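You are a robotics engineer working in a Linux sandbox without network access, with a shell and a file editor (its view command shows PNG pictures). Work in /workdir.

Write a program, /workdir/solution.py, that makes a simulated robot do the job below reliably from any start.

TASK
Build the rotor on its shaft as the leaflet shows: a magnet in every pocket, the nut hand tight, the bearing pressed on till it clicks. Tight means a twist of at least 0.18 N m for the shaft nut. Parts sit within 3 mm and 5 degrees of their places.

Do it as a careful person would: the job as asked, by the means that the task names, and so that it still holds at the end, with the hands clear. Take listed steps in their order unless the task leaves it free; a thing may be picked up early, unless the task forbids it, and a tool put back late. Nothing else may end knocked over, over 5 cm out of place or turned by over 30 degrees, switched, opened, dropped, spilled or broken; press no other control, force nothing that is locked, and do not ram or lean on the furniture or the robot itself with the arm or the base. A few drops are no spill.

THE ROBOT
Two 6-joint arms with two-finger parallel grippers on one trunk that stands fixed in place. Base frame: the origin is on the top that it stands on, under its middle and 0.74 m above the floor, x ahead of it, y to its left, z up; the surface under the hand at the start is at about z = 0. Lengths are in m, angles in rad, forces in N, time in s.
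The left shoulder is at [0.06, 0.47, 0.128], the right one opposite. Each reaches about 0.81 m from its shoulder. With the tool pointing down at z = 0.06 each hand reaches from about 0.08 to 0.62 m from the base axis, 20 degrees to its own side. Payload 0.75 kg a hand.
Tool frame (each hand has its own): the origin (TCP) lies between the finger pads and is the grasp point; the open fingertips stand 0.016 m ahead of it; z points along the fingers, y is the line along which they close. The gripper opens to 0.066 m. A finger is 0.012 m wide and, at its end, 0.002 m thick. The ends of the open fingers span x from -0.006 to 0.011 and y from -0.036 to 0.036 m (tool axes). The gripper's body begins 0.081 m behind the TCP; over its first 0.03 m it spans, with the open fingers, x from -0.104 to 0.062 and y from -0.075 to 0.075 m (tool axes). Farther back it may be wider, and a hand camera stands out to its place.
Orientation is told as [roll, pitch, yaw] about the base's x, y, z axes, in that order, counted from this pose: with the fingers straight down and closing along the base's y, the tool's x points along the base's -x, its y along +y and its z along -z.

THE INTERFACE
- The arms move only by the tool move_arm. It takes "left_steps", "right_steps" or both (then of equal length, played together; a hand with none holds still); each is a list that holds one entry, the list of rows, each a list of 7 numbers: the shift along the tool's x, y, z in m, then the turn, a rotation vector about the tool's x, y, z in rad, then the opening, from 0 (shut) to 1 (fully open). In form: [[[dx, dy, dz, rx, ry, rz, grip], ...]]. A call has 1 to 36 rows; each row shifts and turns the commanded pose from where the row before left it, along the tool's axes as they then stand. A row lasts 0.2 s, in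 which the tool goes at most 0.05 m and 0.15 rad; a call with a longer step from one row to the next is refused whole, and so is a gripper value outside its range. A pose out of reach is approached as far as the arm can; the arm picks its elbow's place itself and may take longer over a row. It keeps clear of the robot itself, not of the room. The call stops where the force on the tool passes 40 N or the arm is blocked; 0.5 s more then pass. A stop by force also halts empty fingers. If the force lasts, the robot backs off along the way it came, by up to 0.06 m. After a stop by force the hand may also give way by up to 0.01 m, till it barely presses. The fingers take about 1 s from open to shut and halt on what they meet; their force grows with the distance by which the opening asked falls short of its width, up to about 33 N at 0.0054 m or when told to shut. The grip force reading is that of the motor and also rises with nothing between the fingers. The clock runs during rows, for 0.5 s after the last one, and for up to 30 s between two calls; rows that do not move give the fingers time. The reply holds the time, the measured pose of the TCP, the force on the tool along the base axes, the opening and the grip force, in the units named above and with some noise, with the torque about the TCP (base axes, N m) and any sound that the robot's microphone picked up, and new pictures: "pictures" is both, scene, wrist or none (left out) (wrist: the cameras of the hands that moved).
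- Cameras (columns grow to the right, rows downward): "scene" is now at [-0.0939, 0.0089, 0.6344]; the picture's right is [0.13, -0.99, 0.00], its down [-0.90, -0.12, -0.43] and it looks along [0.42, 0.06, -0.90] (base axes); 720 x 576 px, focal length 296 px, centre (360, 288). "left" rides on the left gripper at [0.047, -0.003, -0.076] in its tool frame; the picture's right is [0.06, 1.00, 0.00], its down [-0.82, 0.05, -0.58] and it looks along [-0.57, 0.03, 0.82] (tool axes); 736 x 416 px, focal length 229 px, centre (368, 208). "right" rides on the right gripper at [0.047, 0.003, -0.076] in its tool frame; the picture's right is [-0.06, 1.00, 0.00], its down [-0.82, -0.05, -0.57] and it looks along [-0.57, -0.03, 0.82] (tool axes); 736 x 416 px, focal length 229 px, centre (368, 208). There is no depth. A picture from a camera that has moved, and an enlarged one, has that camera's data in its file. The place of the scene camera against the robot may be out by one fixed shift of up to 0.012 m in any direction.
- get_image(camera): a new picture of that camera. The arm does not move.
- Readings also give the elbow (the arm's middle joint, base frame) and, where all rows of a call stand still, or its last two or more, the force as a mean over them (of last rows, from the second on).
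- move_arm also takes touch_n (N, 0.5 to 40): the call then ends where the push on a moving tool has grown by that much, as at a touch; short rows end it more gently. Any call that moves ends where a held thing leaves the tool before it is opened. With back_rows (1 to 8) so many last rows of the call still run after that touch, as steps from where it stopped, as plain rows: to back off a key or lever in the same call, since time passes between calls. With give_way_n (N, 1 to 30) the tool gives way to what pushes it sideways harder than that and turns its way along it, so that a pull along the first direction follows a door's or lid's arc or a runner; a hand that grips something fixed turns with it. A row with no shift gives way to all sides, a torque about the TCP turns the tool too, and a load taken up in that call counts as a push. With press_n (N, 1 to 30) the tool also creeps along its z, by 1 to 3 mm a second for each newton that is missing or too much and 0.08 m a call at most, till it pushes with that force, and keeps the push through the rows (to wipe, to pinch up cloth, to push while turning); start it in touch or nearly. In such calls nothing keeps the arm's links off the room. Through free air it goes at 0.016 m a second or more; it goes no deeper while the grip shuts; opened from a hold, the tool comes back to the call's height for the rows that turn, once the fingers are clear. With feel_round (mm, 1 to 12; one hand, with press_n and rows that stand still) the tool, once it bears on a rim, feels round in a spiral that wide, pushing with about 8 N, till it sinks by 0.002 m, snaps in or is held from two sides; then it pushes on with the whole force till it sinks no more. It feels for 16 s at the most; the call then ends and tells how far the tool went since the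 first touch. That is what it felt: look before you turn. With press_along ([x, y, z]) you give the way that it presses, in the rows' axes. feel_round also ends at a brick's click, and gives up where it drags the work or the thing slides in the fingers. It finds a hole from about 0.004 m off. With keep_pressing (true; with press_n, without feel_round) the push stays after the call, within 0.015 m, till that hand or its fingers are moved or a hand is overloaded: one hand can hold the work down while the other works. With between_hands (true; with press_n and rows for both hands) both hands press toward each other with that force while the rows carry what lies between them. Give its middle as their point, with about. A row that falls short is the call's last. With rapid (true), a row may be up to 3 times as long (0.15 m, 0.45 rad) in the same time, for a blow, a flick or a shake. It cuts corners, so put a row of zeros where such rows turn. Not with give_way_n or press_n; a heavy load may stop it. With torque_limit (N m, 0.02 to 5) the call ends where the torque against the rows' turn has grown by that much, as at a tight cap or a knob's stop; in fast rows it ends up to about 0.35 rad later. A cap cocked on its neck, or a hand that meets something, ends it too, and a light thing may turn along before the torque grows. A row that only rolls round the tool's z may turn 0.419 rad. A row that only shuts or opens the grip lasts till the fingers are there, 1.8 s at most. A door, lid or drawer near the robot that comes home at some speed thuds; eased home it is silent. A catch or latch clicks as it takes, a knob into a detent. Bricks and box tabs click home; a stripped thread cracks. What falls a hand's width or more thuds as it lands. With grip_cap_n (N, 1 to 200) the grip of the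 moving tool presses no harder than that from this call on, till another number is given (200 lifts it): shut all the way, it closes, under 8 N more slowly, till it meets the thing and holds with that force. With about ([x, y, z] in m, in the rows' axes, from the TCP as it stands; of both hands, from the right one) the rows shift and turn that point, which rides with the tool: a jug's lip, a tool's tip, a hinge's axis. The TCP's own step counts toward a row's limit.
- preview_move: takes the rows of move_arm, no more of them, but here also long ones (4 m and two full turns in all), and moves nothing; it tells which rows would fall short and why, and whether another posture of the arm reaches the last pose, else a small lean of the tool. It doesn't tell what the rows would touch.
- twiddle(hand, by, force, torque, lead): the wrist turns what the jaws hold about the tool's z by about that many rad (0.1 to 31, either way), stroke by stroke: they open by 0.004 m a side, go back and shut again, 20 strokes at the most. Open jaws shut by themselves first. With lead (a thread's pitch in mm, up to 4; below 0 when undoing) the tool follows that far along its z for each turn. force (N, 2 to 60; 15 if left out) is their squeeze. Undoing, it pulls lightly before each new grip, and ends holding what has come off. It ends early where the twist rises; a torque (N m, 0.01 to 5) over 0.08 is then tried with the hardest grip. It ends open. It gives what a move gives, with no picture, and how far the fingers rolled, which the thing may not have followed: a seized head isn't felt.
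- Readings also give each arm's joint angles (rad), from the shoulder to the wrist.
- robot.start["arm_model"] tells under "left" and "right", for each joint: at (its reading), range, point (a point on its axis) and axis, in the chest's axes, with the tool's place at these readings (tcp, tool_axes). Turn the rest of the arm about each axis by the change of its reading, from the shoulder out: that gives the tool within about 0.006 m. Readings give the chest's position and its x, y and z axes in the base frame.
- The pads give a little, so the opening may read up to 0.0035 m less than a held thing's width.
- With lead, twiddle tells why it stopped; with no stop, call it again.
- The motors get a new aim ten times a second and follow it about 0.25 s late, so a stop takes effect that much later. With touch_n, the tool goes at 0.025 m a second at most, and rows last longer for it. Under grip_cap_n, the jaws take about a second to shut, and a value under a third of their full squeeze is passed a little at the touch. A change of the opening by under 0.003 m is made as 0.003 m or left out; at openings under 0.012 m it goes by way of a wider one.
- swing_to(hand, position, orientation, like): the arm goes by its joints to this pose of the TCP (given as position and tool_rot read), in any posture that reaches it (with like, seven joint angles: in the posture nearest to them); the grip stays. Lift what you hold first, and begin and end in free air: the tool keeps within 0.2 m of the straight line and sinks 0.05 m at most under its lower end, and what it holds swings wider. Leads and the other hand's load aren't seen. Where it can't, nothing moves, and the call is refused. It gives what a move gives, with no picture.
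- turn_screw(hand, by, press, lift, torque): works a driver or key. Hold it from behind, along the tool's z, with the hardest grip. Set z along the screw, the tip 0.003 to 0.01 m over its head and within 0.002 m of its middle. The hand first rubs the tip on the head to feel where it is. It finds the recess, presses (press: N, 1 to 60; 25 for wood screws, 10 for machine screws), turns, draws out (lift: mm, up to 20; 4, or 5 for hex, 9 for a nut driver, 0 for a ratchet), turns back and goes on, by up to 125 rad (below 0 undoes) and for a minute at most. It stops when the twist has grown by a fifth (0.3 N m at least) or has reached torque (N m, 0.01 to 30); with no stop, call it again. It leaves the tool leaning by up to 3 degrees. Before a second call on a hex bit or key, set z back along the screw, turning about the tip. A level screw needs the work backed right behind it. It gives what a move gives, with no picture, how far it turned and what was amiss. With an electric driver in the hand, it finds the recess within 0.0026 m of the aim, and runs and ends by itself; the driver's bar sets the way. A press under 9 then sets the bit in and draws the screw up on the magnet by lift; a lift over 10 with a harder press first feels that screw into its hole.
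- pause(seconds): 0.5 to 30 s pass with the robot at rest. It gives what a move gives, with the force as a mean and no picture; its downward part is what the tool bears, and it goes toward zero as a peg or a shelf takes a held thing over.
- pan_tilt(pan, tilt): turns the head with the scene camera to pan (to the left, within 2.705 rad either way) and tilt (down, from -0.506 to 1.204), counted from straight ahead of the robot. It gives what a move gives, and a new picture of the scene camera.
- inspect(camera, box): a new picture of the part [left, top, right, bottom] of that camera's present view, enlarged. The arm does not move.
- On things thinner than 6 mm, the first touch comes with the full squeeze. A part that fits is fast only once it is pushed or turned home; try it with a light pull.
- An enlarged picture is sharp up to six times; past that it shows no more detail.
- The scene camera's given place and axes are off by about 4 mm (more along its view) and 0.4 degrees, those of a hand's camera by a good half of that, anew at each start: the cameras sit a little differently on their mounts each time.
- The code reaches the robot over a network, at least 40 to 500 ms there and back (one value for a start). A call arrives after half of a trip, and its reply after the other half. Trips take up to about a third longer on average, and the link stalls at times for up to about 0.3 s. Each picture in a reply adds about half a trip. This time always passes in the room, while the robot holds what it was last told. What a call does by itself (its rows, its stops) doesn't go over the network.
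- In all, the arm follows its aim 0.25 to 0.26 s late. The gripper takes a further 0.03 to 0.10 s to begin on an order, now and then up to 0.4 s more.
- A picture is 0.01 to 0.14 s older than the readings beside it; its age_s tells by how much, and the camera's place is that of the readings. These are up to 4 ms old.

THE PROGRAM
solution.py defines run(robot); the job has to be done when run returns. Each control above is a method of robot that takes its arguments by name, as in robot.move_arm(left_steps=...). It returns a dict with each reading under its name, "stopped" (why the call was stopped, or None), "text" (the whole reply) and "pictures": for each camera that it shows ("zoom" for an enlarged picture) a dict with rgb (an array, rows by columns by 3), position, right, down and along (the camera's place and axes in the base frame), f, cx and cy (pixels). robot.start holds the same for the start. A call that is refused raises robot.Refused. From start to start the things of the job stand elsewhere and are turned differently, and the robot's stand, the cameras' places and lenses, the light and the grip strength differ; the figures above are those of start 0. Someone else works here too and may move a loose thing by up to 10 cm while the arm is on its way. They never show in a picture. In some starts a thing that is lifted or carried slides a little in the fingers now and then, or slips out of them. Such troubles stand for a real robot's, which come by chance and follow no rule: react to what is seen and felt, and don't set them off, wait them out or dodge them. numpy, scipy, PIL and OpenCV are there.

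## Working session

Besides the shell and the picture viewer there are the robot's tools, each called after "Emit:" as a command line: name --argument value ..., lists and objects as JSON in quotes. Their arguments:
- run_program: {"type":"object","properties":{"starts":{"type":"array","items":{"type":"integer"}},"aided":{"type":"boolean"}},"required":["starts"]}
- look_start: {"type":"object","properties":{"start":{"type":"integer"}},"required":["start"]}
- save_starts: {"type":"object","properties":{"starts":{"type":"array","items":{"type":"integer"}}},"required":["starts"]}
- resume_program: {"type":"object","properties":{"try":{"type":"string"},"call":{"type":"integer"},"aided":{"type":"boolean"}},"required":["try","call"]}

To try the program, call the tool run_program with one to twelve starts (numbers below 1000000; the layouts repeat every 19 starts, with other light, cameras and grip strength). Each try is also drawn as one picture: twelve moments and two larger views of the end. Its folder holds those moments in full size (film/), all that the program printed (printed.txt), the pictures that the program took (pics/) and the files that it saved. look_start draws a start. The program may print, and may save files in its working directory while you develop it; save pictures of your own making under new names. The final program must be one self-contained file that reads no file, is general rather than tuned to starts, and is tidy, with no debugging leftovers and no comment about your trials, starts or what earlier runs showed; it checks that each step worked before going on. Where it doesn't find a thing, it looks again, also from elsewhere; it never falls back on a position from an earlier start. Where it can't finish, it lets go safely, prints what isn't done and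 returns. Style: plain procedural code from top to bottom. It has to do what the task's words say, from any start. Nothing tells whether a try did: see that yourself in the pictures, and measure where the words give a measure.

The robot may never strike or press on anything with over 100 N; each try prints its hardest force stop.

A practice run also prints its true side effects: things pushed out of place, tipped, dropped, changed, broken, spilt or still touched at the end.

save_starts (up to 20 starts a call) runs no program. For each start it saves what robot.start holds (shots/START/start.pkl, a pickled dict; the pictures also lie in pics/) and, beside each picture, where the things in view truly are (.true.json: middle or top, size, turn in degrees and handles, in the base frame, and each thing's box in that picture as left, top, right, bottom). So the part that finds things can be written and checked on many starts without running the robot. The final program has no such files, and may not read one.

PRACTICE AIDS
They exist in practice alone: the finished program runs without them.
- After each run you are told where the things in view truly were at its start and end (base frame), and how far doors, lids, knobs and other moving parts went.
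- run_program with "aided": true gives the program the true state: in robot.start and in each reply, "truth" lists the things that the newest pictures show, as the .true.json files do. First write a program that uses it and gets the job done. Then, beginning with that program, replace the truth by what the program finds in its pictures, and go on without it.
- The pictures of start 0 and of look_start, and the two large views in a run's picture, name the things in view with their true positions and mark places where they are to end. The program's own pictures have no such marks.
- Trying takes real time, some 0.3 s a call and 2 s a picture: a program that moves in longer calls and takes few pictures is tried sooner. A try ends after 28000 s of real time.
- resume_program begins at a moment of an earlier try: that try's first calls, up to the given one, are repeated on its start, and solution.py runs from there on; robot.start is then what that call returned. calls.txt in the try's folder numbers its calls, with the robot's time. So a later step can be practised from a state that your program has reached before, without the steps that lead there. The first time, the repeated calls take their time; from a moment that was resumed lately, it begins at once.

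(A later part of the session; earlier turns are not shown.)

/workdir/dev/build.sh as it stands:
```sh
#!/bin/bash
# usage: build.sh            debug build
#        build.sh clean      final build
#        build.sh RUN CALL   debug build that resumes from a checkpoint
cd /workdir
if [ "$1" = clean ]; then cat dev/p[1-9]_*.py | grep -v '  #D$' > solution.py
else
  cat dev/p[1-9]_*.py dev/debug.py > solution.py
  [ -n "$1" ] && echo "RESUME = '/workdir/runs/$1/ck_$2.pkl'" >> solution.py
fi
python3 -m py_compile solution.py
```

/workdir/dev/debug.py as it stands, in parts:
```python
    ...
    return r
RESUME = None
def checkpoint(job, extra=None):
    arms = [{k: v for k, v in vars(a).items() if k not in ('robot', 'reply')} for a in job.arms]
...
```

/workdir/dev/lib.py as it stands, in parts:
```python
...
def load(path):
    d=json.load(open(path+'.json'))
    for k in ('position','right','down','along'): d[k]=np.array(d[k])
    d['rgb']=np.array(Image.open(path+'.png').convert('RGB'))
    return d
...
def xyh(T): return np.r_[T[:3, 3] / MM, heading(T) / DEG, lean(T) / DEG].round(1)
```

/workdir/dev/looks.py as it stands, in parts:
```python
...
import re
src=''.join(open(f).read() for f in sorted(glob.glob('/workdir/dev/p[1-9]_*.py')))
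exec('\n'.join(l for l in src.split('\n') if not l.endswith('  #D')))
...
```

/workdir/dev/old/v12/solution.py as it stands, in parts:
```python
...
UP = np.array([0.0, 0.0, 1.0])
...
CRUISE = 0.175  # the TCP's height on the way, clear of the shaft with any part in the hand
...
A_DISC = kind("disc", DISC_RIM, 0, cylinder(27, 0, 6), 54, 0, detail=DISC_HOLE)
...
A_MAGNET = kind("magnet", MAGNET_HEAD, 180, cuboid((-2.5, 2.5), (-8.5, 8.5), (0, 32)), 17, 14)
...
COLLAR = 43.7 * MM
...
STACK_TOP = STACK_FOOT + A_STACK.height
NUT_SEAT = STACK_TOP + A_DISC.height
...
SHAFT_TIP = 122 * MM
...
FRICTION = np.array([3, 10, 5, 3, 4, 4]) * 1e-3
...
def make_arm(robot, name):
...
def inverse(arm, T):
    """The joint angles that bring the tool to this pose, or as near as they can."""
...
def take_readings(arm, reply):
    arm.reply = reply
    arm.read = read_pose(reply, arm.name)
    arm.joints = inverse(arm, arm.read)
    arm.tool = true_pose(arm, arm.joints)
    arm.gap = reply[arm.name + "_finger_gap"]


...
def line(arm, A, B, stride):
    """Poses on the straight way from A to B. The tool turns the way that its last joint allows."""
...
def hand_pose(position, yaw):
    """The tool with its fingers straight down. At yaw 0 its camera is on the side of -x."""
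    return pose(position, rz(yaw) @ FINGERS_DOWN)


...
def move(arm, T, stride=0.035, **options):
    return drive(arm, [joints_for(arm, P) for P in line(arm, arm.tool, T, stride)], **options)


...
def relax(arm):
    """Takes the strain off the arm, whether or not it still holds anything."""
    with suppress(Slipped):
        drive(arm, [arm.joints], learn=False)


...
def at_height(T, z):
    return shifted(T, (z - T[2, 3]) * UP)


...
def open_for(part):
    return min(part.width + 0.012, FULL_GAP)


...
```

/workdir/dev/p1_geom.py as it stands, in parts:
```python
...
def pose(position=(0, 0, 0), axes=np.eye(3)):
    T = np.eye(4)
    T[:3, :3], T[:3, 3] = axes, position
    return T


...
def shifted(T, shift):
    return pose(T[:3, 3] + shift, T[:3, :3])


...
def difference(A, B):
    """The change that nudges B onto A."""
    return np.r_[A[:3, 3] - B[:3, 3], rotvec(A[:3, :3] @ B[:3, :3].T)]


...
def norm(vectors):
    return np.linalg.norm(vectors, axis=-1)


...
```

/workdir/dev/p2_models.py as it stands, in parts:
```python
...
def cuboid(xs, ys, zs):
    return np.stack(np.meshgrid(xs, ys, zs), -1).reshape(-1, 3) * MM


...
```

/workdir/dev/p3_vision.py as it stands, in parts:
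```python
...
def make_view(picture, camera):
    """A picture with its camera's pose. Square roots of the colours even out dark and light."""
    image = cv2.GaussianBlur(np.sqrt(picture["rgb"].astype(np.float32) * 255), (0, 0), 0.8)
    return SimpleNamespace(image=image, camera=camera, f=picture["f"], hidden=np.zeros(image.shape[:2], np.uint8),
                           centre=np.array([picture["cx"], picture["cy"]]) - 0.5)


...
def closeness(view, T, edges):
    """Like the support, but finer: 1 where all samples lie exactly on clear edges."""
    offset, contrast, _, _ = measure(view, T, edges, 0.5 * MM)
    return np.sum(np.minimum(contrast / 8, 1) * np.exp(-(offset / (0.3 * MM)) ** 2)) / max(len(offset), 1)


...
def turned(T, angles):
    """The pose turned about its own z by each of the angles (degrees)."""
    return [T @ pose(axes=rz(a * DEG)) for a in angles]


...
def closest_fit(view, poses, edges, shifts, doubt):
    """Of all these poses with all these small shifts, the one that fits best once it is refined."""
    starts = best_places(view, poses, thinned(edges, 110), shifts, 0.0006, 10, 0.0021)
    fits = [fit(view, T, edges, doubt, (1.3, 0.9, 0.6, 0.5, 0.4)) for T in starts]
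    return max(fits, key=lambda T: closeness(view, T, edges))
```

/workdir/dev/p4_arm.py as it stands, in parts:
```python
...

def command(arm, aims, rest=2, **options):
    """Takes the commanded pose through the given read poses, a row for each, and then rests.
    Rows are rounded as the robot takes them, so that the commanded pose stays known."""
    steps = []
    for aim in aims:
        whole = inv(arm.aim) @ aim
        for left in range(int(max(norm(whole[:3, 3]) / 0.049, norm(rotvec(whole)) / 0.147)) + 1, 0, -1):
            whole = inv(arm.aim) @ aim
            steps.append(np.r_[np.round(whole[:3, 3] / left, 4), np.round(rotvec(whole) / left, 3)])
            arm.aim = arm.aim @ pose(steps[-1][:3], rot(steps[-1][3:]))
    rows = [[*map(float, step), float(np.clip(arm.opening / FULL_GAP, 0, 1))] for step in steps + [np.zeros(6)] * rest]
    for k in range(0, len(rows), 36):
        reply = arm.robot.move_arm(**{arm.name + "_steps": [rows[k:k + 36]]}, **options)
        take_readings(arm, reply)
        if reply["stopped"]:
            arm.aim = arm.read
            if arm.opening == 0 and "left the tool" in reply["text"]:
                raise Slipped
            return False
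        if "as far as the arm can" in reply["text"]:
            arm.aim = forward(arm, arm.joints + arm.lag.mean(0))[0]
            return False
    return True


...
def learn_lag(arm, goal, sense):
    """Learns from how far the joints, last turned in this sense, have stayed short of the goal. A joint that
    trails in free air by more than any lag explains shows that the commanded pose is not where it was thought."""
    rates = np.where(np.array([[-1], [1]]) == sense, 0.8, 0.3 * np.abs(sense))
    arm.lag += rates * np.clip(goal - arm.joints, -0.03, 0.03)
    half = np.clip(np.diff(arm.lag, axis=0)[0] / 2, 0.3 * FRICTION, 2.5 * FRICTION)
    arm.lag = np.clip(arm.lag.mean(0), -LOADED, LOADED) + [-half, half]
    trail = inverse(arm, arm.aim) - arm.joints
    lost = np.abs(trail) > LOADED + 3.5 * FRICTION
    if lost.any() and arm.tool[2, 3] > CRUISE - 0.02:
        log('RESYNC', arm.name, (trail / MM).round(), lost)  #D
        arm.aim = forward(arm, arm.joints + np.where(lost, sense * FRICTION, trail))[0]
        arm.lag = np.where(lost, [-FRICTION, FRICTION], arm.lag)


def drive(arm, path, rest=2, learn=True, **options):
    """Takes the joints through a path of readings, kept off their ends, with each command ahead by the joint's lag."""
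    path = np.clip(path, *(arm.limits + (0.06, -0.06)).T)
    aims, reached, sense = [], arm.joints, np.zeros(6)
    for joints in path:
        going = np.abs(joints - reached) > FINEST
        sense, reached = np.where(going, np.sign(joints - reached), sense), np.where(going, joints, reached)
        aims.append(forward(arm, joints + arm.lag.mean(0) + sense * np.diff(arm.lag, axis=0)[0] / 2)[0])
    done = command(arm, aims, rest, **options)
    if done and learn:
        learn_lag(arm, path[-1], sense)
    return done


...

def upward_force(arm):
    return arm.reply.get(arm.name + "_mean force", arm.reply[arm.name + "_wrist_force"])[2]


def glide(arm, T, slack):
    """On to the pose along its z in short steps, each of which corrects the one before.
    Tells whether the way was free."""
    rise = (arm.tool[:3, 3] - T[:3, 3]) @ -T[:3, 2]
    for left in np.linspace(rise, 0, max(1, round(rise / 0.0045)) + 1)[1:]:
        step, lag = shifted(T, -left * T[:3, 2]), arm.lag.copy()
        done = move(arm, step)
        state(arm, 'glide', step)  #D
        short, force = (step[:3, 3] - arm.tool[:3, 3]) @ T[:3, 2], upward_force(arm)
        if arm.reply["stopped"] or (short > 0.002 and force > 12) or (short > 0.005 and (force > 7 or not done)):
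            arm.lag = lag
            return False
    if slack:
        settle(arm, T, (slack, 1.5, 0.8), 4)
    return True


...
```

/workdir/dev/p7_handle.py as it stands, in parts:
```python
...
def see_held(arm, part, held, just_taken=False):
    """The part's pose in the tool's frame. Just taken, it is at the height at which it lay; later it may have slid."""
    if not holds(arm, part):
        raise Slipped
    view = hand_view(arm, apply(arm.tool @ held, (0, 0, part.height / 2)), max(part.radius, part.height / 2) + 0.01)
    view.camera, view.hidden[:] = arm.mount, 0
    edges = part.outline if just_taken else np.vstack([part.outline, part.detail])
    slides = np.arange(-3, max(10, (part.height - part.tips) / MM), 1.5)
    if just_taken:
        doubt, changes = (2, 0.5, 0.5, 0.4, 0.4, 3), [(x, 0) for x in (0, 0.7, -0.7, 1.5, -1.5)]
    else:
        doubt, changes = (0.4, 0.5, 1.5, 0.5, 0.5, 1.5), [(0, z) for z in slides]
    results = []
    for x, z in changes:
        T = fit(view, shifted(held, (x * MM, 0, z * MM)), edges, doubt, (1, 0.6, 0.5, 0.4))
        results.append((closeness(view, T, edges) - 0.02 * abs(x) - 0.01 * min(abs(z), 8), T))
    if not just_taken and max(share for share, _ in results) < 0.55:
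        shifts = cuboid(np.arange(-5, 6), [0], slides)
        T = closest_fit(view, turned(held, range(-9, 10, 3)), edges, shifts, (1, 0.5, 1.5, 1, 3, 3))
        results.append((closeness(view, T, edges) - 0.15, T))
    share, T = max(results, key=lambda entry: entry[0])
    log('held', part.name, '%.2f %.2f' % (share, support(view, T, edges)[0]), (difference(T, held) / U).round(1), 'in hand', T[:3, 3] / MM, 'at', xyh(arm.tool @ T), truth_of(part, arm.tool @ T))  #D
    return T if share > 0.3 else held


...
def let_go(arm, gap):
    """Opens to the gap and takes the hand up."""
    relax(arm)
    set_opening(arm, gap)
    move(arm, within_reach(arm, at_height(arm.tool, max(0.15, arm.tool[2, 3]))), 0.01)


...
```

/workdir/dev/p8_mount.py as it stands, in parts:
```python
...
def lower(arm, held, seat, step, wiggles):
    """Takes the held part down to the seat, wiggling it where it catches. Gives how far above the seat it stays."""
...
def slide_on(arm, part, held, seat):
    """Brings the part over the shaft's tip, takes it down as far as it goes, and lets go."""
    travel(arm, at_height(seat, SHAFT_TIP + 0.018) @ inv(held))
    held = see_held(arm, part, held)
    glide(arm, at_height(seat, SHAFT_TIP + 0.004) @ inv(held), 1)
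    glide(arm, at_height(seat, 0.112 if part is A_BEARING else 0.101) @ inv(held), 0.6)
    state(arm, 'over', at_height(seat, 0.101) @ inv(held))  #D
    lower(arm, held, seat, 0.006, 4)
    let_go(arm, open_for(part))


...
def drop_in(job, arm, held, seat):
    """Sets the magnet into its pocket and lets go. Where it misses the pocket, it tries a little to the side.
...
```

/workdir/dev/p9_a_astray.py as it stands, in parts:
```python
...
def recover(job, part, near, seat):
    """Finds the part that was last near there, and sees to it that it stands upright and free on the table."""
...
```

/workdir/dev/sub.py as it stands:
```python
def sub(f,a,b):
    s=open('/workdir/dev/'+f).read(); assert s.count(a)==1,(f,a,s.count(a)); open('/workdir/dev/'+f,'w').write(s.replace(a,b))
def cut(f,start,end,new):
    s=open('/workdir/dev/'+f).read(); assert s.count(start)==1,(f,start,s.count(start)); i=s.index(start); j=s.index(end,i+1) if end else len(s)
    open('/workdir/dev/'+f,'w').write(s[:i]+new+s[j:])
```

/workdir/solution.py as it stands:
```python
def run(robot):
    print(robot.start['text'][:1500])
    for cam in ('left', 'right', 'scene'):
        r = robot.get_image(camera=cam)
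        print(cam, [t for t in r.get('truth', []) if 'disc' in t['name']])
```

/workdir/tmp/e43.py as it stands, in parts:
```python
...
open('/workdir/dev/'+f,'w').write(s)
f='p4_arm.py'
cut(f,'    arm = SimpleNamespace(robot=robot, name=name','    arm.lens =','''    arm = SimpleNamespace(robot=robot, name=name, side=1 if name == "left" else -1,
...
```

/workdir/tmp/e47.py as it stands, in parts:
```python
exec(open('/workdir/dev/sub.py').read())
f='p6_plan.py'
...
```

```bash
cd /workdir; python3 - <<'E'
import pickle,numpy as np,glob
np.set_printoptions(precision=1,suppress=True,linewidth=220)
FR=np.array([3,10,5,3,4,4])*1e-3; LO=np.array([8,45,45,30,20,15])*1e-3
allF=[];n=0
for f in sorted(glob.glob('runs/0[34]*_*/meta.pkl')):
    r=f.split('/')[1]
    if r[:3]<'037': continue
    M=pickle.load(open(f,'rb')); n+=1
    ev=[]
    for d in M.get('drives',[]):
        if d['learn'] and d['done']:
            allF.append(d['w'][:3])
            tr=d['aim']-d['q1']; lost=np.abs(tr)>LO+3.5*FR
            if lost.any(): ev.append((d['n'],d['arm'][0],np.flatnonzero(lost).tolist(),(tr[lost]*1e3).round().tolist(),((d['goal']-d['q1'])[lost]*1e3).round().tolist(),np.round(d['w'][:3]).tolist()))
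    if ev: print(r,len(ev)); [print('    ',*e) for e in ev[:4]]
allF=np.array(allF); print(n,np.percentile(np.linalg.norm(allF[:,:2],axis=1),[50,90,99,99.9]),np.percentile(allF[:,2],[1,10,50,90,99,99.9]))
E
grep -c RESYNC runs/03[7-9]_*/log.txt runs/04*_*/log.txt | grep -v ':0'
```

```text
037_start84 1
     300 r [0] [-19.0] [-18.0] [0.0, 2.0, 0.0]
037_start85 2
     129 l [0, 5] [24.0, -30.0] [28.0, -30.0] [-1.0, -0.0, -2.0]
     589 r [0, 5] [22.0, 36.0] [26.0, 27.0] [-1.0, 1.0, -1.0]
037_start87 1
     529 r [0, 5] [19.0, 31.0] [18.0, 31.0] [0.0, 2.0, 2.0]
037_start88 1
     554 l [0] [32.0] [36.0] [-1.0, 0.0, -2.0]
037_start89 30
     442 r [0] [23.0] [25.0] [-2.0, -0.0, -2.0]
     627 r [5] [30.0] [24.0] [-0.0, 1.0, -1.0]
     629 r [5] [47.0] [43.0] [1.0, 1.0, -1.0]
     630 r [5] [59.0] [43.0] [0.0, -0.0, 1.0]
037_start90 8
     501 r [5] [30.0] [42.0] [3.0, 1.0, -0.0]
     502 r [5] [39.0] [27.0] [0.0, 0.0, 1.0]
     505 r [5] [32.0] [10.0] [0.0, -0.0, 1.0]
     506 r [5] [34.0] [10.0] [-1.0, -0.0, -1.0]
037_start91 1
     705 r [0, 5] [27.0, 46.0] [32.0, 39.0] [3.0, 0.0, 0.0]
037_start92 2
     1 l [0] [24.0] [27.0] [2.0, 0.0, 2.0]
     507 l [0] [21.0] [25.0] [-2.0, -0.0, -1.0]
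037_start93 2
     522 l [0] [26.0] [31.0] [0.0, -1.0, -1.0]
     601 r [0] [21.0] [22.0] [1.0, -0.0, -1.0]
037_start94 347
     302 r [2, 3, 4, 5] [-74.0, -49.0, 65.0, -86.0] [-69.0, -32.0, 70.0, -97.0] [1.0, 1.0, 0.0]
     304 r [5] [-32.0] [-15.0] [1.0, 6.0, -1.0]
     305 r [5] [-30.0] [-8.0] [2.0, 5.0, -1.0]
     306 r [5] [-30.0] [-7.0] [1.0, 4.0, -1.0]
037_start95 18
     664 r [0, 5] [20.0, 37.0] [7.0, 20.0] [-0.0, -0.0, 1.0]
     667 r [5] [35.0] [10.0] [0.0, -0.0, 1.0]
     674 r [5] [31.0] [10.0] [0.0, 0.0, 1.0]
     678 r [5] [31.0] [10.0] [-0.0, 1.0, -0.0]
039_start101 16
     363 r [0] [-20.0] [-11.0] [0.0, 0.0, 1.0]
     366 r [0] [-22.0] [-10.0] [0.0, 0.0, 1.0]
     367 r [0] [-21.0] [-7.0] [-0.0, -0.0, -0.0]
     368 r [0] [-22.0] [-7.0] [-0.0, -0.0, -0.0]
039_start103 1
     527 r [0] [23.0] [12.0] [2.0, 4.0, -0.0]
039_start89 1
     338 r [5] [-32.0] [-22.0] [-1.0, -2.0, 1.0]
039_start94 6
     501 r [5] [31.0] [11.0] [-0.0, 0.0, 1.0]
     502 r [5] [30.0] [9.0] [0.0, 0.0, 0.0]
     503 r [5] [32.0] [9.0] [0.0, -0.0, -0.0]
     505 r [5] [36.0] [11.0] [0.0, 0.0, 1.0]
040_start109 7
     509 r [5] [37.0] [22.0] [0.0, 0.0, 1.0]
     512 r [5] [35.0] [14.0] [1.0, -0.0, 1.0]
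     513 r [5] [40.0] [15.0] [1.0, 0.0, 0.0]
     514 r [5] [46.0] [20.0] [1.0, 0.0, 0.0]
040_start113 1
     537 r [0] [19.0] [3.0] [-0.0, -1.0, 0.0]
041_start118 5
     488 r [0] [-19.0] [-11.0] [1.0, 0.0, 1.0]
     491 r [0] [-19.0] [-4.0] [0.0, 1.0, -1.0]
     494 r [0] [-19.0] [-4.0] [0.0, 0.0, 1.0]
     495 r [0] [-21.0] [-5.0] [-0.0, -0.0, 1.0]
041_start120 4
     158 l [0] [-26.0] [-17.0] [-0.0, -0.0, 1.0]
     245 r [0] [-20.0] [-11.0] [-0.0, 0.0, 1.0]
     256 r [0] [-19.0] [-4.0] [0.0, 1.0, 0.0]
     286 r [0] [-19.0] [-10.0] [-0.0, 0.0, 1.0]
041_start121 2
     405 r [0] [19.0] [10.0] [-0.0, 0.0, 1.0]
     406 r [0] [21.0] [9.0] [-0.0, 2.0, -2.0]
046_start1013 39
     302 l [2] [-64.0] [-69.0] [0.0, -0.0, 1.0]
     305 l [2] [-66.0] [-48.0] [-0.0, 1.0, 1.0]
     306 l [2] [-64.0] [-22.0] [0.0, -1.0, -0.0]
     308 l [2] [-67.0] [-9.0] [0.0, 0.0, -1.0]
46 [0.8 3.3 5.9 6.9] [-3.9 -1.6  0.3  1.1  1.5  3.9]
runs/039_start100/log.txt:6
runs/039_start101/log.txt:6
runs/039_start103/log.txt:3
runs/039_start89/log.txt:3
runs/039_start94/log.txt:1
runs/039_start98/log.txt:8
runs/039_start99/log.txt:4
runs/040_start106/log.txt:1
runs/040_start107/log.txt:2
runs/040_start108/log.txt:2
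runs/040_start109/log.txt:1
runs/040_start110/log.txt:4
runs/040_start111/log.txt:4
runs/040_start113/log.txt:1
runs/040_start114/log.txt:2
runs/040_start116/log.txt:7
runs/041_start118/log.txt:2
runs/041_start120/log.txt:10
runs/041_start121/log.txt:3
runs/046_start1013/log.txt:8
runs/046_start1021/log.txt:3
```

```bash
cd /workdir; cat > /tmp/t1.py <<'E'
exec(open('/workdir/dev/lib.py').read())
ck=pickle.load(open('/workdir/runs/046_start1013/ck_471.pkl','rb')); a=[a for a in ck['arms'] if a['name']=='left'][0]
part=A_DISC; edges=np.vstack([part.outline,part.detail])
for n in (646,651):
    v=make_view(load('/workdir/runs/045_start1013/pics/%d_zoom'%n),a['mount'])
    held=inv(pose((part.pad,0,part.tips+TIPS),FINGERS_DOWN))
    t=time.time()
    T=closest_fit(v,turned(held,range(0,360,4)),edges,cuboid(np.arange(-14,15),[0],np.arange(-3,10,1.5)),(1,0.5,1.5,1,3,3))
    print(n,T[:3,3]/MM,xyh(pose(axes=FINGERS_DOWN)@T),closeness(v,T,edges),time.time()-t)
    if n==646: H=T
held=H; slides=np.arange(-3,10,1.5)
res=[]
for z in slides:
    T=fit(v,shifted(held,(0,0,z*MM)),edges,(0.4,0.5,1.5,0.5,0.5,1.5),(1,0.6,0.5,0.4)); res.append((closeness(v,T,edges)-0.01*min(abs(z),8),T))
s,T=max(res,key=lambda e:e[0]); print('first',s,difference(T,held)/U)
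for r in (5,12):
    T=closest_fit(v,turned(held,range(-9,10,3)),edges,cuboid(np.arange(-r,r+1),[0],slides),(1,0.5,1.5,1,3,3)); print(r,closeness(v,T,edges),difference(T,held)/U)
    T=closest_fit(v,turned(held,range(-18,19,3)),edges,cuboid(np.arange(-r,r+1),[0],slides),(1,0.5,1.5,1,3,3)); print(r,closeness(v,T,edges),difference(T,held)/U)
E
python3 /tmp/t1.py
```

```text
646 [ 3.18  0.06 15.25] [ -3.2   0.1 -15.2 -30.4   0.5] 0.7406149589224831 0.08605718612670898
651 [-6.33  0.   19.85] [  6.3   0.  -19.9 -23.2   2. ] 0.7453797373108096 0.08927702903747559
first 0.07341859969510982 [-0.06 -0.11 -4.46 -0.05 -0.1   0.38]
5 0.410343539271217 [-6.83 -0.31  0.18 -0.37  5.4  -8.58]
5 0.410343539271217 [-6.83 -0.31  0.18 -0.37  5.4  -8.58]
12 0.743174236412794 [-9.43 -0.04  4.47 -0.53  1.77 -6.66]
12 0.743174236412794 [-9.43 -0.04  4.47 -0.53  1.77 -6.66]
```

```bash
cd /workdir; for r in 046_start1013 046_start1021 041_start120 039_start98 040_start116 039_start101 039_start100; do echo == $r; grep -E 'RESYNC|>>' runs/$r/log.txt | cut -c1-150 | sed 's/False/./g;s/True/X/g'; done
```

```text
== 046_start1013
[300   451s] RESYNC right [ 19.   5. -13. -18.  10.  23.] [ X . . . . .]
[301   456s] RESYNC left [ -3. -36.  67.  10. -34.   2.] [. .  X . . .]
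[323   483s] RESYNC left [ -6. -42.  -7.  29. -38.   7.] [. . . .  X .]
[343   510s] RESYNC left [-29.  -6.   9.  33.  -1.  20.] [ X . . . . .]
[344   513s] RESYNC right [-19.  10. -16.  -5.   9.   3.] [ X . . . . .]
[372   560s] RESYNC left [ 24. -12. -46.  22.  18.   2.] [ X . . . . .]
[425   636s] RESYNC left [-21.  -6.  -4.  30.   6.  23.] [ X . . . . .]
[524   781s] RESYNC left [ 20. -44.  -8.  22.  -5.  -3.] [ X . . . . .]
[630  1028s]    >> move_arm ['stopped in row 24 (left hand): the torque grew by the amount asked; the commanded pose is now the measured one']
[692  1114s]    >> move_arm ['heard: snap']
== 046_start1021
[508   827s]    >> move_arm ['stopped in row 28 (right hand): the torque grew by the amount asked; the commanded pose is now the measured one']
[525   853s] RESYNC right [  8. -29.  21. -17.  -0.  31.] [. . . . .  X]
[540   873s] RESYNC right [ 23. -16.  28.  -4.  -9.  12.] [ X . . . . .]
[571   911s]    >> move_arm ['heard: snap']
[578   921s] RESYNC right [-25. -24.  -2. -17.   9. -20.] [ X . . . . .]
== 041_start120
[ 21    36s] RESYNC right [ 20.   3. -16. -16.   3.  16.] [ X . . . . .]
[ 33    59s] RESYNC right [-27.  18. -24.   3.  11.   1.] [ X . . . . .]
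[ 54    86s]    >> move_arm ['heard: thud']
[ 59    94s] RESYNC right [ 27.   3. -23. -13.   8.  22.] [ X . . . . .]
[ 68   100s] RESYNC right [-32.  18. -25.   3.  15. -11.] [ X . . . . .]
[125   224s] RESYNC right [ 23.  -1. -20. -19.  13.  14.] [ X . . . . .]
[144   252s]    >> move_arm ['heard: thud']
[148   261s] RESYNC left [ 19.  -8. -13. -15.  12. -22.] [ X . . . . .]
[162   276s] RESYNC left [-27.   3.  -0.   6.  -4.  -2.] [ X . . . . .]
[290   473s] RESYNC right [-19.  16. -16.   0.   7.  -6.] [ X . . . . .]
[341   581s] RESYNC right [ 25.   3. -11. -20.   3.  28.] [ X . . . . .]
[350   588s] RESYNC right [-24.  15. -15.   4.   2.   2.] [ X . . . . .]
[410   702s]    >> move_arm ['heard: thud']
== 039_start98
[  1     3s] RESYNC left [ 19.  -3.  -5. -12.   9. -20.] [ X . . . . .]
[ 23    34s] RESYNC left [-24.   8. -17.   3.   7.   6.] [ X . . . . .]
[ 47    67s]    >> move_arm ['heard: thud', 'stopped in row 4 (left hand): the held thing left the tool; the commanded pose is now the measured one']
[205   318s] RESYNC left [ 19.  -7. -19. -18.  12. -24.] [ X . . . . .]
[440   645s] RESYNC left [-23.  11. -16.   1.  13.   2.] [ X . . . . .]
[480   709s] RESYNC left [ 21.   2. -21. -25.   9. -19.] [ X . . . . .]
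[586   964s]    >> move_arm ['stopped in row 28 (right hand): the torque grew by the amount asked; the commanded pose is now the measured one']
[603   989s] RESYNC right [ 21. -20. -10. -21.  13.  35.] [ X . . . .  X]
[604   993s] RESYNC left [-23.   8.  -4.  -5.   6.   8.] [ X . . . . .]
[650  1054s]    >> move_arm ['heard: snap']
[657  1064s] RESYNC left [ 19.  -7. -15. -21.  15.  -7.] [ X . . . . .]
== 040_start116
[ 90   132s]    >> move_arm ['stopped in row 6 (left hand): the held thing left the tool; the commanded pose is now the measured one']
[283   404s]    >> move_arm ['stopped in row 7 (left hand): the held thing left the tool; the commanded pose is now the measured one']
[287   416s] RESYNC left [ 23.  -0. -18. -22.  10. -31.] [ X . . . .  X]
[406   618s] RESYNC left [ -2. -36.  79.   0. -40.   5.] [. .  X .  X .]
[444   671s] RESYNC left [-31. -14. -27.  11.  18.  25.] [ X . . . . .]
[473   728s] RESYNC left [ 26. -29. -20.  -2.  19.   6.] [ X . . . . .]
[546   832s] RESYNC left [-30. -15. -30.   9.  17.  28.] [ X . . . . .]
[566   862s]    >> move_arm ['heard: thud', 'stopped in row 7 (right hand): the held thing left the tool; the commanded pose is now the measured one']
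[619   953s] RESYNC left [ 25. -28. -18.  -5.  12.   7.] [ X . . . . .]
[734  1220s]    >> move_arm ['stopped in row 21 (left hand): the torque grew by the amount asked; the commanded pose is now the measured one']
[869  1445s]    >> move_arm ['heard: snap']
[876  1456s] RESYNC left [ 21.  20. -26. -15.   1. -10.] [ X . . . . .]
== 039_start101
[ 32    40s] RESYNC right [ 21.  -5. -19. -17.  13.  25.] [ X . . . . .]
[128   188s] RESYNC right [-24.   8.  -7.   3.   4.   2.] [ X . . . . .]
[255   366s] RESYNC right [ 23.   7. -15. -18.   8.  23.] [ X . . . . .]
[292   419s] RESYNC right [-23.   9.  -5.  -6.  -2.   5.] [ X . . . . .]
[320   463s] RESYNC right [ 21.   6. -20. -14.  10.  21.] [ X . . . . .]
[385   548s] RESYNC right [-21.  13. -16.   1.   1.   3.] [ X . . . . .]
[552   888s]    >> move_arm ['stopped in row 24 (left hand): the torque grew by the amount asked; the commanded pose is now the measured one']
[608   971s]    >> move_arm ['heard: snap']
== 039_start100
[122   201s] RESYNC left [ 20.  -1. -10. -17.   4. -15.] [ X . . . . .]
[318   511s] RESYNC left [-23.  11. -12.   1.  -1.   6.] [ X . . . . .]
[349   562s] RESYNC left [ 22.   6. -23. -18.   8. -15.] [ X . . . . .]
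[460   854s]    >> move_arm ['stopped in row 28 (right hand): the torque grew by the amount asked; the commanded pose is now the measured one']
[476   882s] RESYNC right [ 20. -25.   6. -22.  13.  37.] [ X . . . .  X]
[477   887s] RESYNC left [-27.   5. -11.  13.   6.   9.] [ X . . . . .]
[527   962s]    >> move_arm ['heard: snap']
[534   975s] RESYNC left [ 22.   8. -20. -14.   6. -17.] [ X . . . . .]
```

```bash
cd /workdir; python3 - <<'E'
exec(open('/workdir/dev/sub.py').read())
# 1. wait for the arm before learning; resync wherever nothing pushes
sub('p4_arm.py','''    if done and learn:
        learn_lag(arm, path[-1], sense)
''','''    if done and learn and np.abs(path[-1] - arm.joints).max() > 0.012:
        done = command(arm, [], rest=3)  # the arm may still be catching up
    if done and learn:
        learn_lag(arm, path[-1], sense)
''')
sub('p4_arm.py','if lost.any() and arm.tool[2, 3] > CRUISE - 0.02:','if lost.any() and (arm.tool[2, 3] > CRUISE - 0.02 or norm(force_on(arm)) < 3):')
cut('p4_arm.py','def upward_force(arm):','def glide','')
sub('p4_arm.py','def command(arm, aims','''def force_on(arm):
    return arm.reply.get(arm.name + "_mean force", arm.reply[arm.name + "_wrist_force"])


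def command(arm, aims''')
import glob
for f in glob.glob('dev/p[1-9]_*.py'):
    s=open(f).read()
    if 'upward_force(arm)' in s: open(f,'w').write(s.replace('upward_force(arm)','force_on(arm)[2]'))
E
grep -n 'force_on' dev/p*.py | cut -c1-170; sed -n '/^def let_go/,/^def lifts/p' dev/p7_handle.py; sed -n '/^def mount/,/^def see_on/p' dev/p8_mount.py; sed -n '/^def plausibility/,/^def identify/p;/^def places_to_look/,/^def search/p' dev/p9_a_astray.py
```

```text
dev/p4_arm.py:85:def force_on(arm):
dev/p4_arm.py:138:    if lost.any() and (arm.tool[2, 3] > CRUISE - 0.02 or norm(force_on(arm)) < 3):
dev/p4_arm.py:189:        short, force = (step[:3, 3] - arm.tool[:3, 3]) @ T[:3, 2], force_on(arm)[2]
dev/p4_arm.py:203:    free = min(force_on(arm)[2], 1)
dev/p4_arm.py:210:        if force_on(arm)[2] - free > (4 if depth > -0.004 else 8):
dev/p7_handle.py:80:        if force_on(arm)[2] < -10 and arm.tool[2, 3] < start[2, 3] + rise / 2:
def let_go(arm, gap):
    """Opens to the gap and takes the hand up."""
    relax(arm)
    set_opening(arm, gap)
    move(arm, within_reach(arm, at_height(arm.tool, max(0.15, arm.tool[2, 3]))), 0.01)


def lifts(arm):
def mount(job, arm, part, held, seat):
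    """Puts the held part in its place, turned as suits the hand. Tells whether it has let go."""
    seat = turn_seat(job, arm, part, held, seat)
    if part is A_MAGNET:
        return drop_in(job, arm, held, seat)
    slide_on(arm, part, held, seat)
    return True


def see_on_shaft(job, arm, part, low, high):
def plausibility(job, part, P):
    """Falls with each grip that has failed at this place, where the shaft would pierce a ring
    other than through its bore, and where a magnet would float or be sunk in anything but a slot."""
    middle = apply(P, part.height / 2 * UP)
    untried = 0.7 ** sum(norm(middle - place) < 0.008 for place, _ in job.failed)
    if part is not A_MAGNET:
        off_axis = norm((middle - job.stand[:3, 3])[:2])
        return untried * (off_axis > 0.8 * part.radius or off_axis < 0.005 and abs(P[2, 2]) > 0.9)
    points = apply(P, MAGNET_FACES[:, :3])
    outside_slots = points[points[:, 2] > A_TRAY.height] if abs(P[2, 2]) > 0.9 else points
    solids = [ConvexHull(solid - 0.05 * UP * (solid[:, 2:] == 0)).equations
              for solid in fixtures(job) + job.built + loose_solids(job)]
    gap = min(points[:, 2].min(), clearance(solids, outside_slots))
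    return untried * np.exp(-(max(abs(gap) - 0.0025, 0) / 0.007) ** 2)


def identify(job, part, views, centre, half, heights):
def places_to_look(job, part, near, seat):
    """Where the part may be, the likeliest places first: centre, half width and heights of each."""
    def by_distance(places):
        in_reach = [place for place in places if 0.14 < min(norm(place - arm.points[0]) for arm in job.arms) < 0.66]
        return sorted((place * (1, 1, 0) for place in in_reach), key=lambda place: norm(place - near))

    if part is A_MAGNET:
        on_stand = job.stand[:3, 3] + STACK_TOP * UP, 0.025, (-0.008, 0)
    else:
        on_stand = seat[:3, 3], 0.009, np.arange(0, SHAFT_TIP - seat[2, 3], 0.012)
    if near[2] > COLLAR and norm(near[:2] - seat[:2, 3]) < 0.05:
        yield on_stand
    elif near[2] < 0.05:
        yield near * (1, 1, 0), 0.025
    job.view = survey(job)
    for solid in loose_solids(job) + job.built:
        hide(job.view, solid)
    alike = [] if part is A_MAGNET else locate(job.view, part, CELLS, CELL / 2, 0.002, 3)
    likely = [P[:3, 3] for share, P in alike if share > 0.7 and coloured_like(job.view, part, P)]
    changed = new_things(job)
    log('new things', np.round(np.array(by_distance(changed)) / MM).tolist(), 'near', near / MM, ['%.2f %s' % (s, xyh(P)[:2]) for s, P in alike])  #D
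    seen = []
    for places in (likely, changed + [near], [P[:3, 3] for _, P in alike], [home.mean(0) for home in job.homes]):
        for place in by_distance(places)[:7]:
            if all(norm(place - other) > 0.012 for other in seen):
                seen.append(place)
                yield place, 0.025
    yield on_stand
    for cell in by_distance(CELLS):
        yield cell, CELL / 2


def search(job, part, near, seat):
```

```bash
cd /workdir; python3 - <<'E'
exec(open('/workdir/dev/sub.py').read())
sub('p7_handle.py','''    """Opens to the gap and takes the hand up."""
    relax(arm)
''','''    """Opens to the gap and takes the hand up. Fingers that have shut on nothing
    rise before they open, as they may be in the bore of what they have lost."""
    relax(arm)
    if arm.gap < 0.002:
        with suppress(Slipped):
            move(arm, shifted(arm.tool, 0.015 * UP), 0.005, learn=False)
''')
sub('p7_handle.py','''        shifts = cuboid(np.arange(-5, 6), [0], slides)
        T = closest_fit(view, turned(held, range(-9, 10, 3)), edges, shifts, (1, 0.5, 1.5, 1, 3, 3))
''','''        shifts = cuboid(np.arange(-13, 14), [0], slides)
        T = closest_fit(view, turned(held, range(-15, 16, 3)), edges, shifts, (1, 0.5, 1.5, 1, 3, 3))
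''')
sub('p8_mount.py','''    """Brings the part over the shaft's tip, takes it down as far as it goes, and lets go."""
''','''    """Brings the part over the shaft's tip, takes it down and lets go. If it stays far above its seat,
    it is lifted off again instead. Tells whether it has let go."""
''')
sub('p8_mount.py','''    lower(arm, held, seat, 0.006, 4)
    let_go(arm, open_for(part))
''','''    if lower(arm, held, seat, 0.006, 4) > 0.012:
        move(arm, at_height(arm.tool, CRUISE), 0.005, learn=False)
        return False
    let_go(arm, open_for(part))
    return True
''')
sub('p8_mount.py','''    if part is A_MAGNET:
        return drop_in(job, arm, held, seat)
    slide_on(arm, part, held, seat)
    return True
''','''    return drop_in(job, arm, held, seat) if part is A_MAGNET else slide_on(arm, part, held, seat)
''')
sub('p9_a_astray.py','''        off_axis = norm((middle - job.stand[:3, 3])[:2])
        return untried * (off_axis > 0.8 * part.radius or off_axis < 0.005 and abs(P[2, 2]) > 0.9)
''','''        off_axis, level = norm((middle - job.stand[:3, 3])[:2]), abs(P[2, 2])
        return untried * (off_axis > max(0.008, 0.8 * part.radius * level) or off_axis < 0.005 and level > 0.9)
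''')
sub('p9_a_astray.py','''        on_stand = job.stand[:3, 3] + STACK_TOP * UP, 0.025, (-0.008, 0)
    else:
        on_stand = seat[:3, 3], 0.009, np.arange(0, SHAFT_TIP - seat[2, 3], 0.012)
    if near[2] > COLLAR and norm(near[:2] - seat[:2, 3]) < 0.05:
        yield on_stand
''','''        on_stand = [(job.stand[:3, 3] + STACK_TOP * UP, 0.025, (-0.008, 0))]
    else:
        on_stand = [(seat[:3, 3], 0.009, np.arange(0, SHAFT_TIP - seat[2, 3], 0.012)),
                    (job.stand[:3, 3] + min(seat[2, 3], NUT_SEAT) * UP, 0.025, (0,))]
    if near[2] > COLLAR and norm(near[:2] - seat[:2, 3]) < 0.05:
        yield from on_stand
''')
sub('p9_a_astray.py','''    yield on_stand
    for cell''','''    yield from on_stand
    for cell''')
sub('debug.py','''[0]
    try:
        f(spy)''','''[0]
            if HOOK: exec(HOOK, globals(), dict(job=job, robot=robot))
    try:
        f(spy)''')
sub('debug.py','RESUME = None\n','RESUME = HOOK = None\n')
E
dev/build.sh 046_start1013 471
cat >> solution.py <<'E'
HOOK = '''
for a in job.arms:
    take_readings(a, robot.start); a.opening = a.gap; a.lag = np.array([-FRICTION, FRICTION]); a.aim = a.read
job.lying["disc"] = []
recover(job, A_DISC, job.arms[0].tool[:3, 3], job.stand @ pose(STACK_TOP * UP))
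'''
E
sed -n '/^def search/,/^def fetch/p' dev/p9_a_astray.py
```

```text
def search(job, part, near, seat):
    """The pose of the part that was last near there. A doubtful sighting counts only
    if it is off the rotor and no better one turns up."""
    best = 0, None
    for looks, place in enumerate(places_to_look(job, part, near, seat)):
        share, P = look_for(job, part, *place)
        if share > max(best[0], 0.5 * on_rotor(job, P)):
            best = share, P
        if best[0] > max(0.37, 0.54 - 0.012 * looks):
            return best[1]
    raise Trouble("the %s is not to be seen where a hand can get it" % part.name)


def fetch(job, part, P):
```

Emit:
resume_program --try "045_start1013" --call 620 --aided true

```text
start 1013: the program ran to its end; ended at 1657 s after 400 calls; force stops 0; side effects: none; picture: runs/049_start1013/film.png
truly, at the start (base frame, m): lamination stack middle [0.322, 0.294, 0.016], turned 86.0 degrees; brass end disc middle [0.215, 0.192, 0.017], turned -120.0 degrees; brass end disc middle [0.215, 0.288, 0.017], turned -40.0 degrees; magnet blank middle [0.222, -0.09, 0.02], turned -90.0 degrees; magnet blank middle [0.222, -0.14, 0.02], turned -90.0 degrees; magnet blank middle [0.222, -0.19, 0.02], turned -90.0 degrees; magnet blank middle [0.278, -0.09, 0.02], turned -90.0 degrees; magnet blank middle [0.278, -0.14, 0.02], turned -90.0 degrees; magnet blank middle [0.278, -0.19, 0.02], turned -90.0 degrees; shaft nut middle [0.169, 0.038, 0.005], turned -69.0 degrees; rotor bearing middle [0.092, -0.017, 0.005], turned 52.0 degrees; rotor leaflet middle [0.513, -0.041, 0.133], turned -101.0 degrees
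truly, at the end (base frame, m): lamination stack middle [0.25, 0.05, 0.066], turned -92.0 degrees; brass end disc middle [0.25, 0.05, 0.047], turned -91.0 degrees; brass end disc middle [0.25, 0.05, 0.085], turned -90.0 degrees; magnet blank middle [0.267, 0.039, 0.066], turned 58.0 degrees; magnet blank middle [0.251, 0.071, 0.066], turned 178.0 degrees; magnet blank middle [0.268, 0.06, 0.066], turned 118.0 degrees; magnet blank middle [0.233, 0.061, 0.066], turned -122.0 degrees; rotor bearing middle [0.25, 0.05, 0.104], turned -48.0 degrees; clipboard middle [0.515, 0.51, 0.009], turned -95.0 degrees
The nut is tightened with 0.33 N m.
The bearing is home, with a click.
```

```bash
cd /workdir; grep -E 'SLIPPED|fetch|put at|look_for|>>|=====|TROUBLE|RESYNC|new things' runs/049_start1013/log.txt | cut -c1-220; grep -c . runs/049_start1013/calls.txt
```

```text
[479   983s] look_for disc [248.33  42.43  81.7 ] 0.009 0.56 [ 241.4   34.   104.1 -149.7   68.3] [239.  33. 105.] TRUE [239  40 107] -69.0 tilt 66
[479   983s] fetch right 0.053 [ 231.    27.9  110.9 -149.7  140. ] 66.0 True [   0.     0.     0.  -149.8    0. ]
[481   989s] RESYNC left [ 36.   7.  -0. -33.  -4. -38.] [ True False False False False  True]
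[501  1022s] put at [104.2  71.8   7.4 148.9 152.1] [104.   72.    0.  150.2   0. ]
[514  1047s] ===== second disc checkpoint 514
[541  1089s] RESYNC left [-10. -10.  62.   7. -34.   2.] [False False False False  True False]
[550  1100s] RESYNC left [ -4. -15.  69.   6.  -7.   9.] [False False  True False False False]
[563  1118s] ===== nut checkpoint 563
[580  1139s]    >> move_arm ['stopped in row 4 (left hand): the held thing left the tool; the commanded pose is now the measured one']
[580  1139s] SLIPPED [166.7  29.1 107.2   4.6 179.4]
[588  1153s] RESYNC left [ 24.   5. -22. -20.  14. -25.] [ True False False False False False]
[596  1154s] new things [[238.0, 12.0, 0.0], [268.0, 7.0, 0.0], [202.0, 168.0, 0.0], [276.0, 268.0, 0.0], [-276.0, -53.0, 0.0], [-267.0, 301.0, 0.0], [634.0, 308.0, 0.0], [-281.0, -307.0, 0.0], [623.0, -420.0, 0.0]] near
[598  1161s] RESYNC left [-30.   7.  -5.   1.   3.  -2.] [ True False False False False False]
[607  1172s] look_for nut [169.49  28.94   0.  ] 0.025 0.86 [168.1  29.1   0.  -69.9   1.7] [168.  29.   5.] TRUE [171  36   5] -70.0
[621  1193s]    >> move_arm ['stopped in row 5 (left hand): the held thing left the tool; the commanded pose is now the measured one']
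[621  1193s] SLIPPED [ 168.    28.1  125.  -101.9  179.6]
[628  1204s] RESYNC left [ 29.   4. -11. -19.   3. -26.] [ True False False False False False]
[636  1206s] new things [[184.0, 19.0, 0.0], [238.0, 12.0, 0.0], [269.0, 7.0, 0.0], [202.0, 168.0, 0.0], [276.0, 268.0, 0.0], [-289.0, -77.0, 0.0], [-268.0, 297.0, 0.0], [634.0, 308.0, 0.0], [-281.0, -307.0, 0.0], [623.0
[638  1212s] RESYNC left [-36.  13. -12.  -0.   7.   0.] [ True False False False False False]
[646  1222s] look_for nut [168.02  28.11   0.  ] 0.025 0.70 [172.8  29.5  12.6 -85.8  87.4] [170.  26.  13.] TRUE [173  33  12] -30.0 tilt 90
[646  1222s] fetch left 0.031 [ 165.6   17.7   18.5 -121.4  140. ] 39.6 True [  0.    0.    0.  -85.5   0.3]
[669  1260s] put at [ 129.5   74.6   13.7 -119.9  132.4] [128.   72.    0.1 -85.5   0.3]
[719  1339s] ===== tightening the nut checkpoint 719
[793  1547s]    >> move_arm ['stopped in row 24 (left hand): the torque grew by the amount asked; the commanded pose is now the measured one']
[807  1567s] ===== bearing checkpoint 807
[851  1628s] ===== pressing the bearing checkpoint 851
[863  1644s]    >> move_arm ['heard: snap']
1020
```

```bash
cd /workdir; cat dev/p[1-4]_*.py | grep -v '  #D$' > solution.py; cat >> solution.py <<'E'

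np.set_printoptions(precision=0, suppress=True, linewidth=200)
def run(robot):
    arm = make_arm(robot, 'left')
    def show(tag):
        print('%-12s' % tag, 'trail', (inverse(arm, arm.aim) - arm.joints) * 1e3, 'cart', difference(arm.aim, arm.read) * 1e3, 'F', np.array(force_on(arm)), np.round(arm.joints, 2).tolist())
    def go(T, tag, stride=0.035):
        command(arm, line(arm, arm.aim, T, stride)); show(tag)
        for k in range(2):
            command(arm, [], rest=3); show('  rest')
    far = hand_pose((0.2, 0.05, 0.2), 0)
    park = hand_pose((0.27, 0.44, 0.22), 0)
    go(far, 'far'); go(park, 'park')
    go(shifted(park, (0, 0, 0.01)), 'up 10')
    go(shifted(park, (0, 0, -0.01)), 'down 20')
    go(far, 'far'); go(park, 'park slow', 0.012)
    go(far, 'far'); go(hand_pose((0.215, 0.288, 0.175), 0), 'near')
    go(park, 'park'); go(hand_pose((0.215, 0.288, 0.175), 0), 'near')
    go(hand_pose((0.215, 0.288, 0.12), 0), 'down', 0.02)
E
```

```text
(no output)
```

Emit:
run_program --starts '[1013]' --aided true

```text
start 1013: the program ran to its end; ended at 57 s after 33 calls; force stops 0; side effects: none; picture: runs/050_start1013/film.png
truly, at the start (base frame, m): lamination stack middle [0.322, 0.294, 0.016], turned 86.0 degrees; brass end disc middle [0.215, 0.192, 0.017], turned -120.0 degrees; brass end disc middle [0.215, 0.288, 0.017], turned -40.0 degrees; magnet blank middle [0.222, -0.09, 0.02], turned -90.0 degrees; magnet blank middle [0.222, -0.14, 0.02], turned -90.0 degrees; magnet blank middle [0.222, -0.19, 0.02], turned -90.0 degrees; magnet blank middle [0.278, -0.09, 0.02], turned -90.0 degrees; magnet blank middle [0.278, -0.14, 0.02], turned -90.0 degrees; magnet blank middle [0.278, -0.19, 0.02], turned -90.0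 degrees; shaft nut middle [0.169, 0.038, 0.005], turned -69.0 degrees; rotor bearing middle [0.092, -0.017, 0.005], turned 52.0 degrees; rotor leaflet middle [0.513, -0.041, 0.133], turned -101.0 degrees
truly, at the end (base frame, m): lamination stack middle [0.322, 0.294, 0.016], turned 86.0 degrees; brass end disc middle [0.215, 0.192, 0.017], turned -120.0 degrees; brass end disc middle [0.215, 0.288, 0.017], turned -40.0 degrees; magnet blank middle [0.222, -0.09, 0.02], turned -90.0 degrees; magnet blank middle [0.222, -0.14, 0.02], turned -90.0 degrees; magnet blank middle [0.222, -0.19, 0.02], turned -90.0 degrees; magnet blank middle [0.278, -0.09, 0.02], turned -90.0 degrees; magnet blank middle [0.278, -0.14, 0.02], turned -90.0 degrees; magnet blank middle [0.278, -0.19, 0.02], turned -90.0 degrees; shaft nut middle [0.169, 0.038, 0.005], turned -69.0 degrees; rotor bearing middle [0.092, -0.017, 0.005], turned 52.0 degrees; rotor leaflet middle [0.513, -0.041, 0.133], turned -101.0 degrees; clipboard middle [0.515, 0.51, 0.009], turned -95.0 degrees
 rest       trail [  0.   5. -10.   2.   6.  -5.] cart [-0. -1.  1.  0.  2.  5.] F [-1.  2. -1.] [1.25, 0.28, 1.29, -0.0, 1.57, -1.24]
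park slow    trail [ 7. -3. -5. -9.  6. -7.] cart [-1.  1.  2.  9. -3. -0.] F [ 1. -0.  0.] [0.13, -0.48, 2.07, 0.01, 1.56, -0.13]
  rest       trail [ 7. -3. -5. -9.  6. -7.] cart [-1.  1.  2.  9. -3. -0.] F [ 1. -0. -0.] [0.13, -0.48, 2.07, 0.01, 1.56, -0.13]
  rest       trail [ 7. -3. -5. -9.  6. -9.] cart [-0.  0.  2.  9. -3.  2.] F [ 1. -0. -0.] [0.13, -0.48, 2.07, 0.01, 1.56, -0.13]
far          trail [-2. -1.  9. -0. -8. -1.] cart [ 1.  1. -2.  0. -0.  3.] F [-0.  2. -1.] [1.25, 0.29, 1.27, 0.0, 1.58, -1.25]
  rest       trail [-3. -1.  9.  2. -7. -0.] cart [ 1.  1. -2.  0.  2.  3.] F [-1.  3. -1.] [1.25, 0.29, 1.27, -0.0, 1.58, -1.25]
  rest       trail [-3. -2. 10.  2. -8. -0.] cart [ 1.  1. -2.  0.  2.  3.] F [-1.  2. -1.] [1.25, 0.29, 1.27, -0.0, 1.58, -1.25]
near         trail [ 4. -1. -1. -0. -1. -6.] cart [-0. -1.  0. -2. -2.  2.] F [ 1. -1.  1.] [0.86, -0.38, 2.13, 0.0, 1.39, -0.86]
  rest       trail [ 4. -0. -1. -0. -1. -6.] cart [-0. -1.  0. -2. -2.  2.] F [ 1. -1.  1.] [0.86, -0.38, 2.13, 0.0, 1.39, -0.86]
  rest       trail [ 4.  0. -2. -0. -1. -6.] cart [-0. -1.  1. -2. -2.  2.] F [ 1. -1.  1.] [0.86, -0.38, 2.13, 0.0, 1.39, -0.86]
park         trail [ 13.   3. -12.  -9.   7. -13.] cart [ 1. -1.  3.  9. -3. -0.] F [-1.  0. -1.] [0.13, -0.49, 2.07, 0.01, 1.56, -0.13]
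  rest       trail [ 13.   4. -12.  -9.   8. -13.] cart [ 1. -1.  3.  9. -1. -0.] F [-1. -0. -1.] [0.13, -0.49, 2.07, 0.01, 1.56, -0.13]
  rest       trail [ 13.   3. -11.  -9.   8. -13.] cart [ 1. -1.  3.  9. -1. -0.] F [-1. -0. -1.] [0.13, -0.49, 2.07, 0.01, 1.56, -0.13]
near         trail [  7.  15.  -9.  -4.  -5. -10.] cart [ 2. -4. -1.  3. -3.  2.] F [-1.  0.  0.] [0.86, -0.39, 2.14, 0.0, 1.4, -0.85]
  rest       trail [  8.  15.  -9.  -4.  -5. -10.] cart [ 2. -4. -1.  3. -3.  2.] F [-0.  1. -0.] [0.86, -0.39, 2.14, 0.0, 1.4, -0.85]
  rest       trail [ 7. 15. -9. -4. -5. -9.] cart [ 2. -4. -1.  3. -2.  2.] F [-1.  1.  0.] [0.86, -0.39, 2.14, 0.0, 1.4, -0.85]
down         trail [ 5.  8.  7. -5. -7. -8.] cart [-1.  1. -4.  9.  2.  2.] F [ 0. -0.  1.] [0.86, -0.33, 2.27, 0.01, 1.2, -0.86]
  rest       trail [ 5.  8.  6. -5. -6. -8.] cart [-1.  0. -4.  9.  2.  2.] F [0. 0. 1.] [0.86, -0.33, 2.27, 0.01, 1.2, -0.86]
  rest       trail [ 4.  7.  7. -3. -7. -7.] cart [-1.  0. -4.  7.  2.  2.] F [0. 0. 1.] [0.86, -0.33, 2.27, 0.0, 1.2, -0.86]
```

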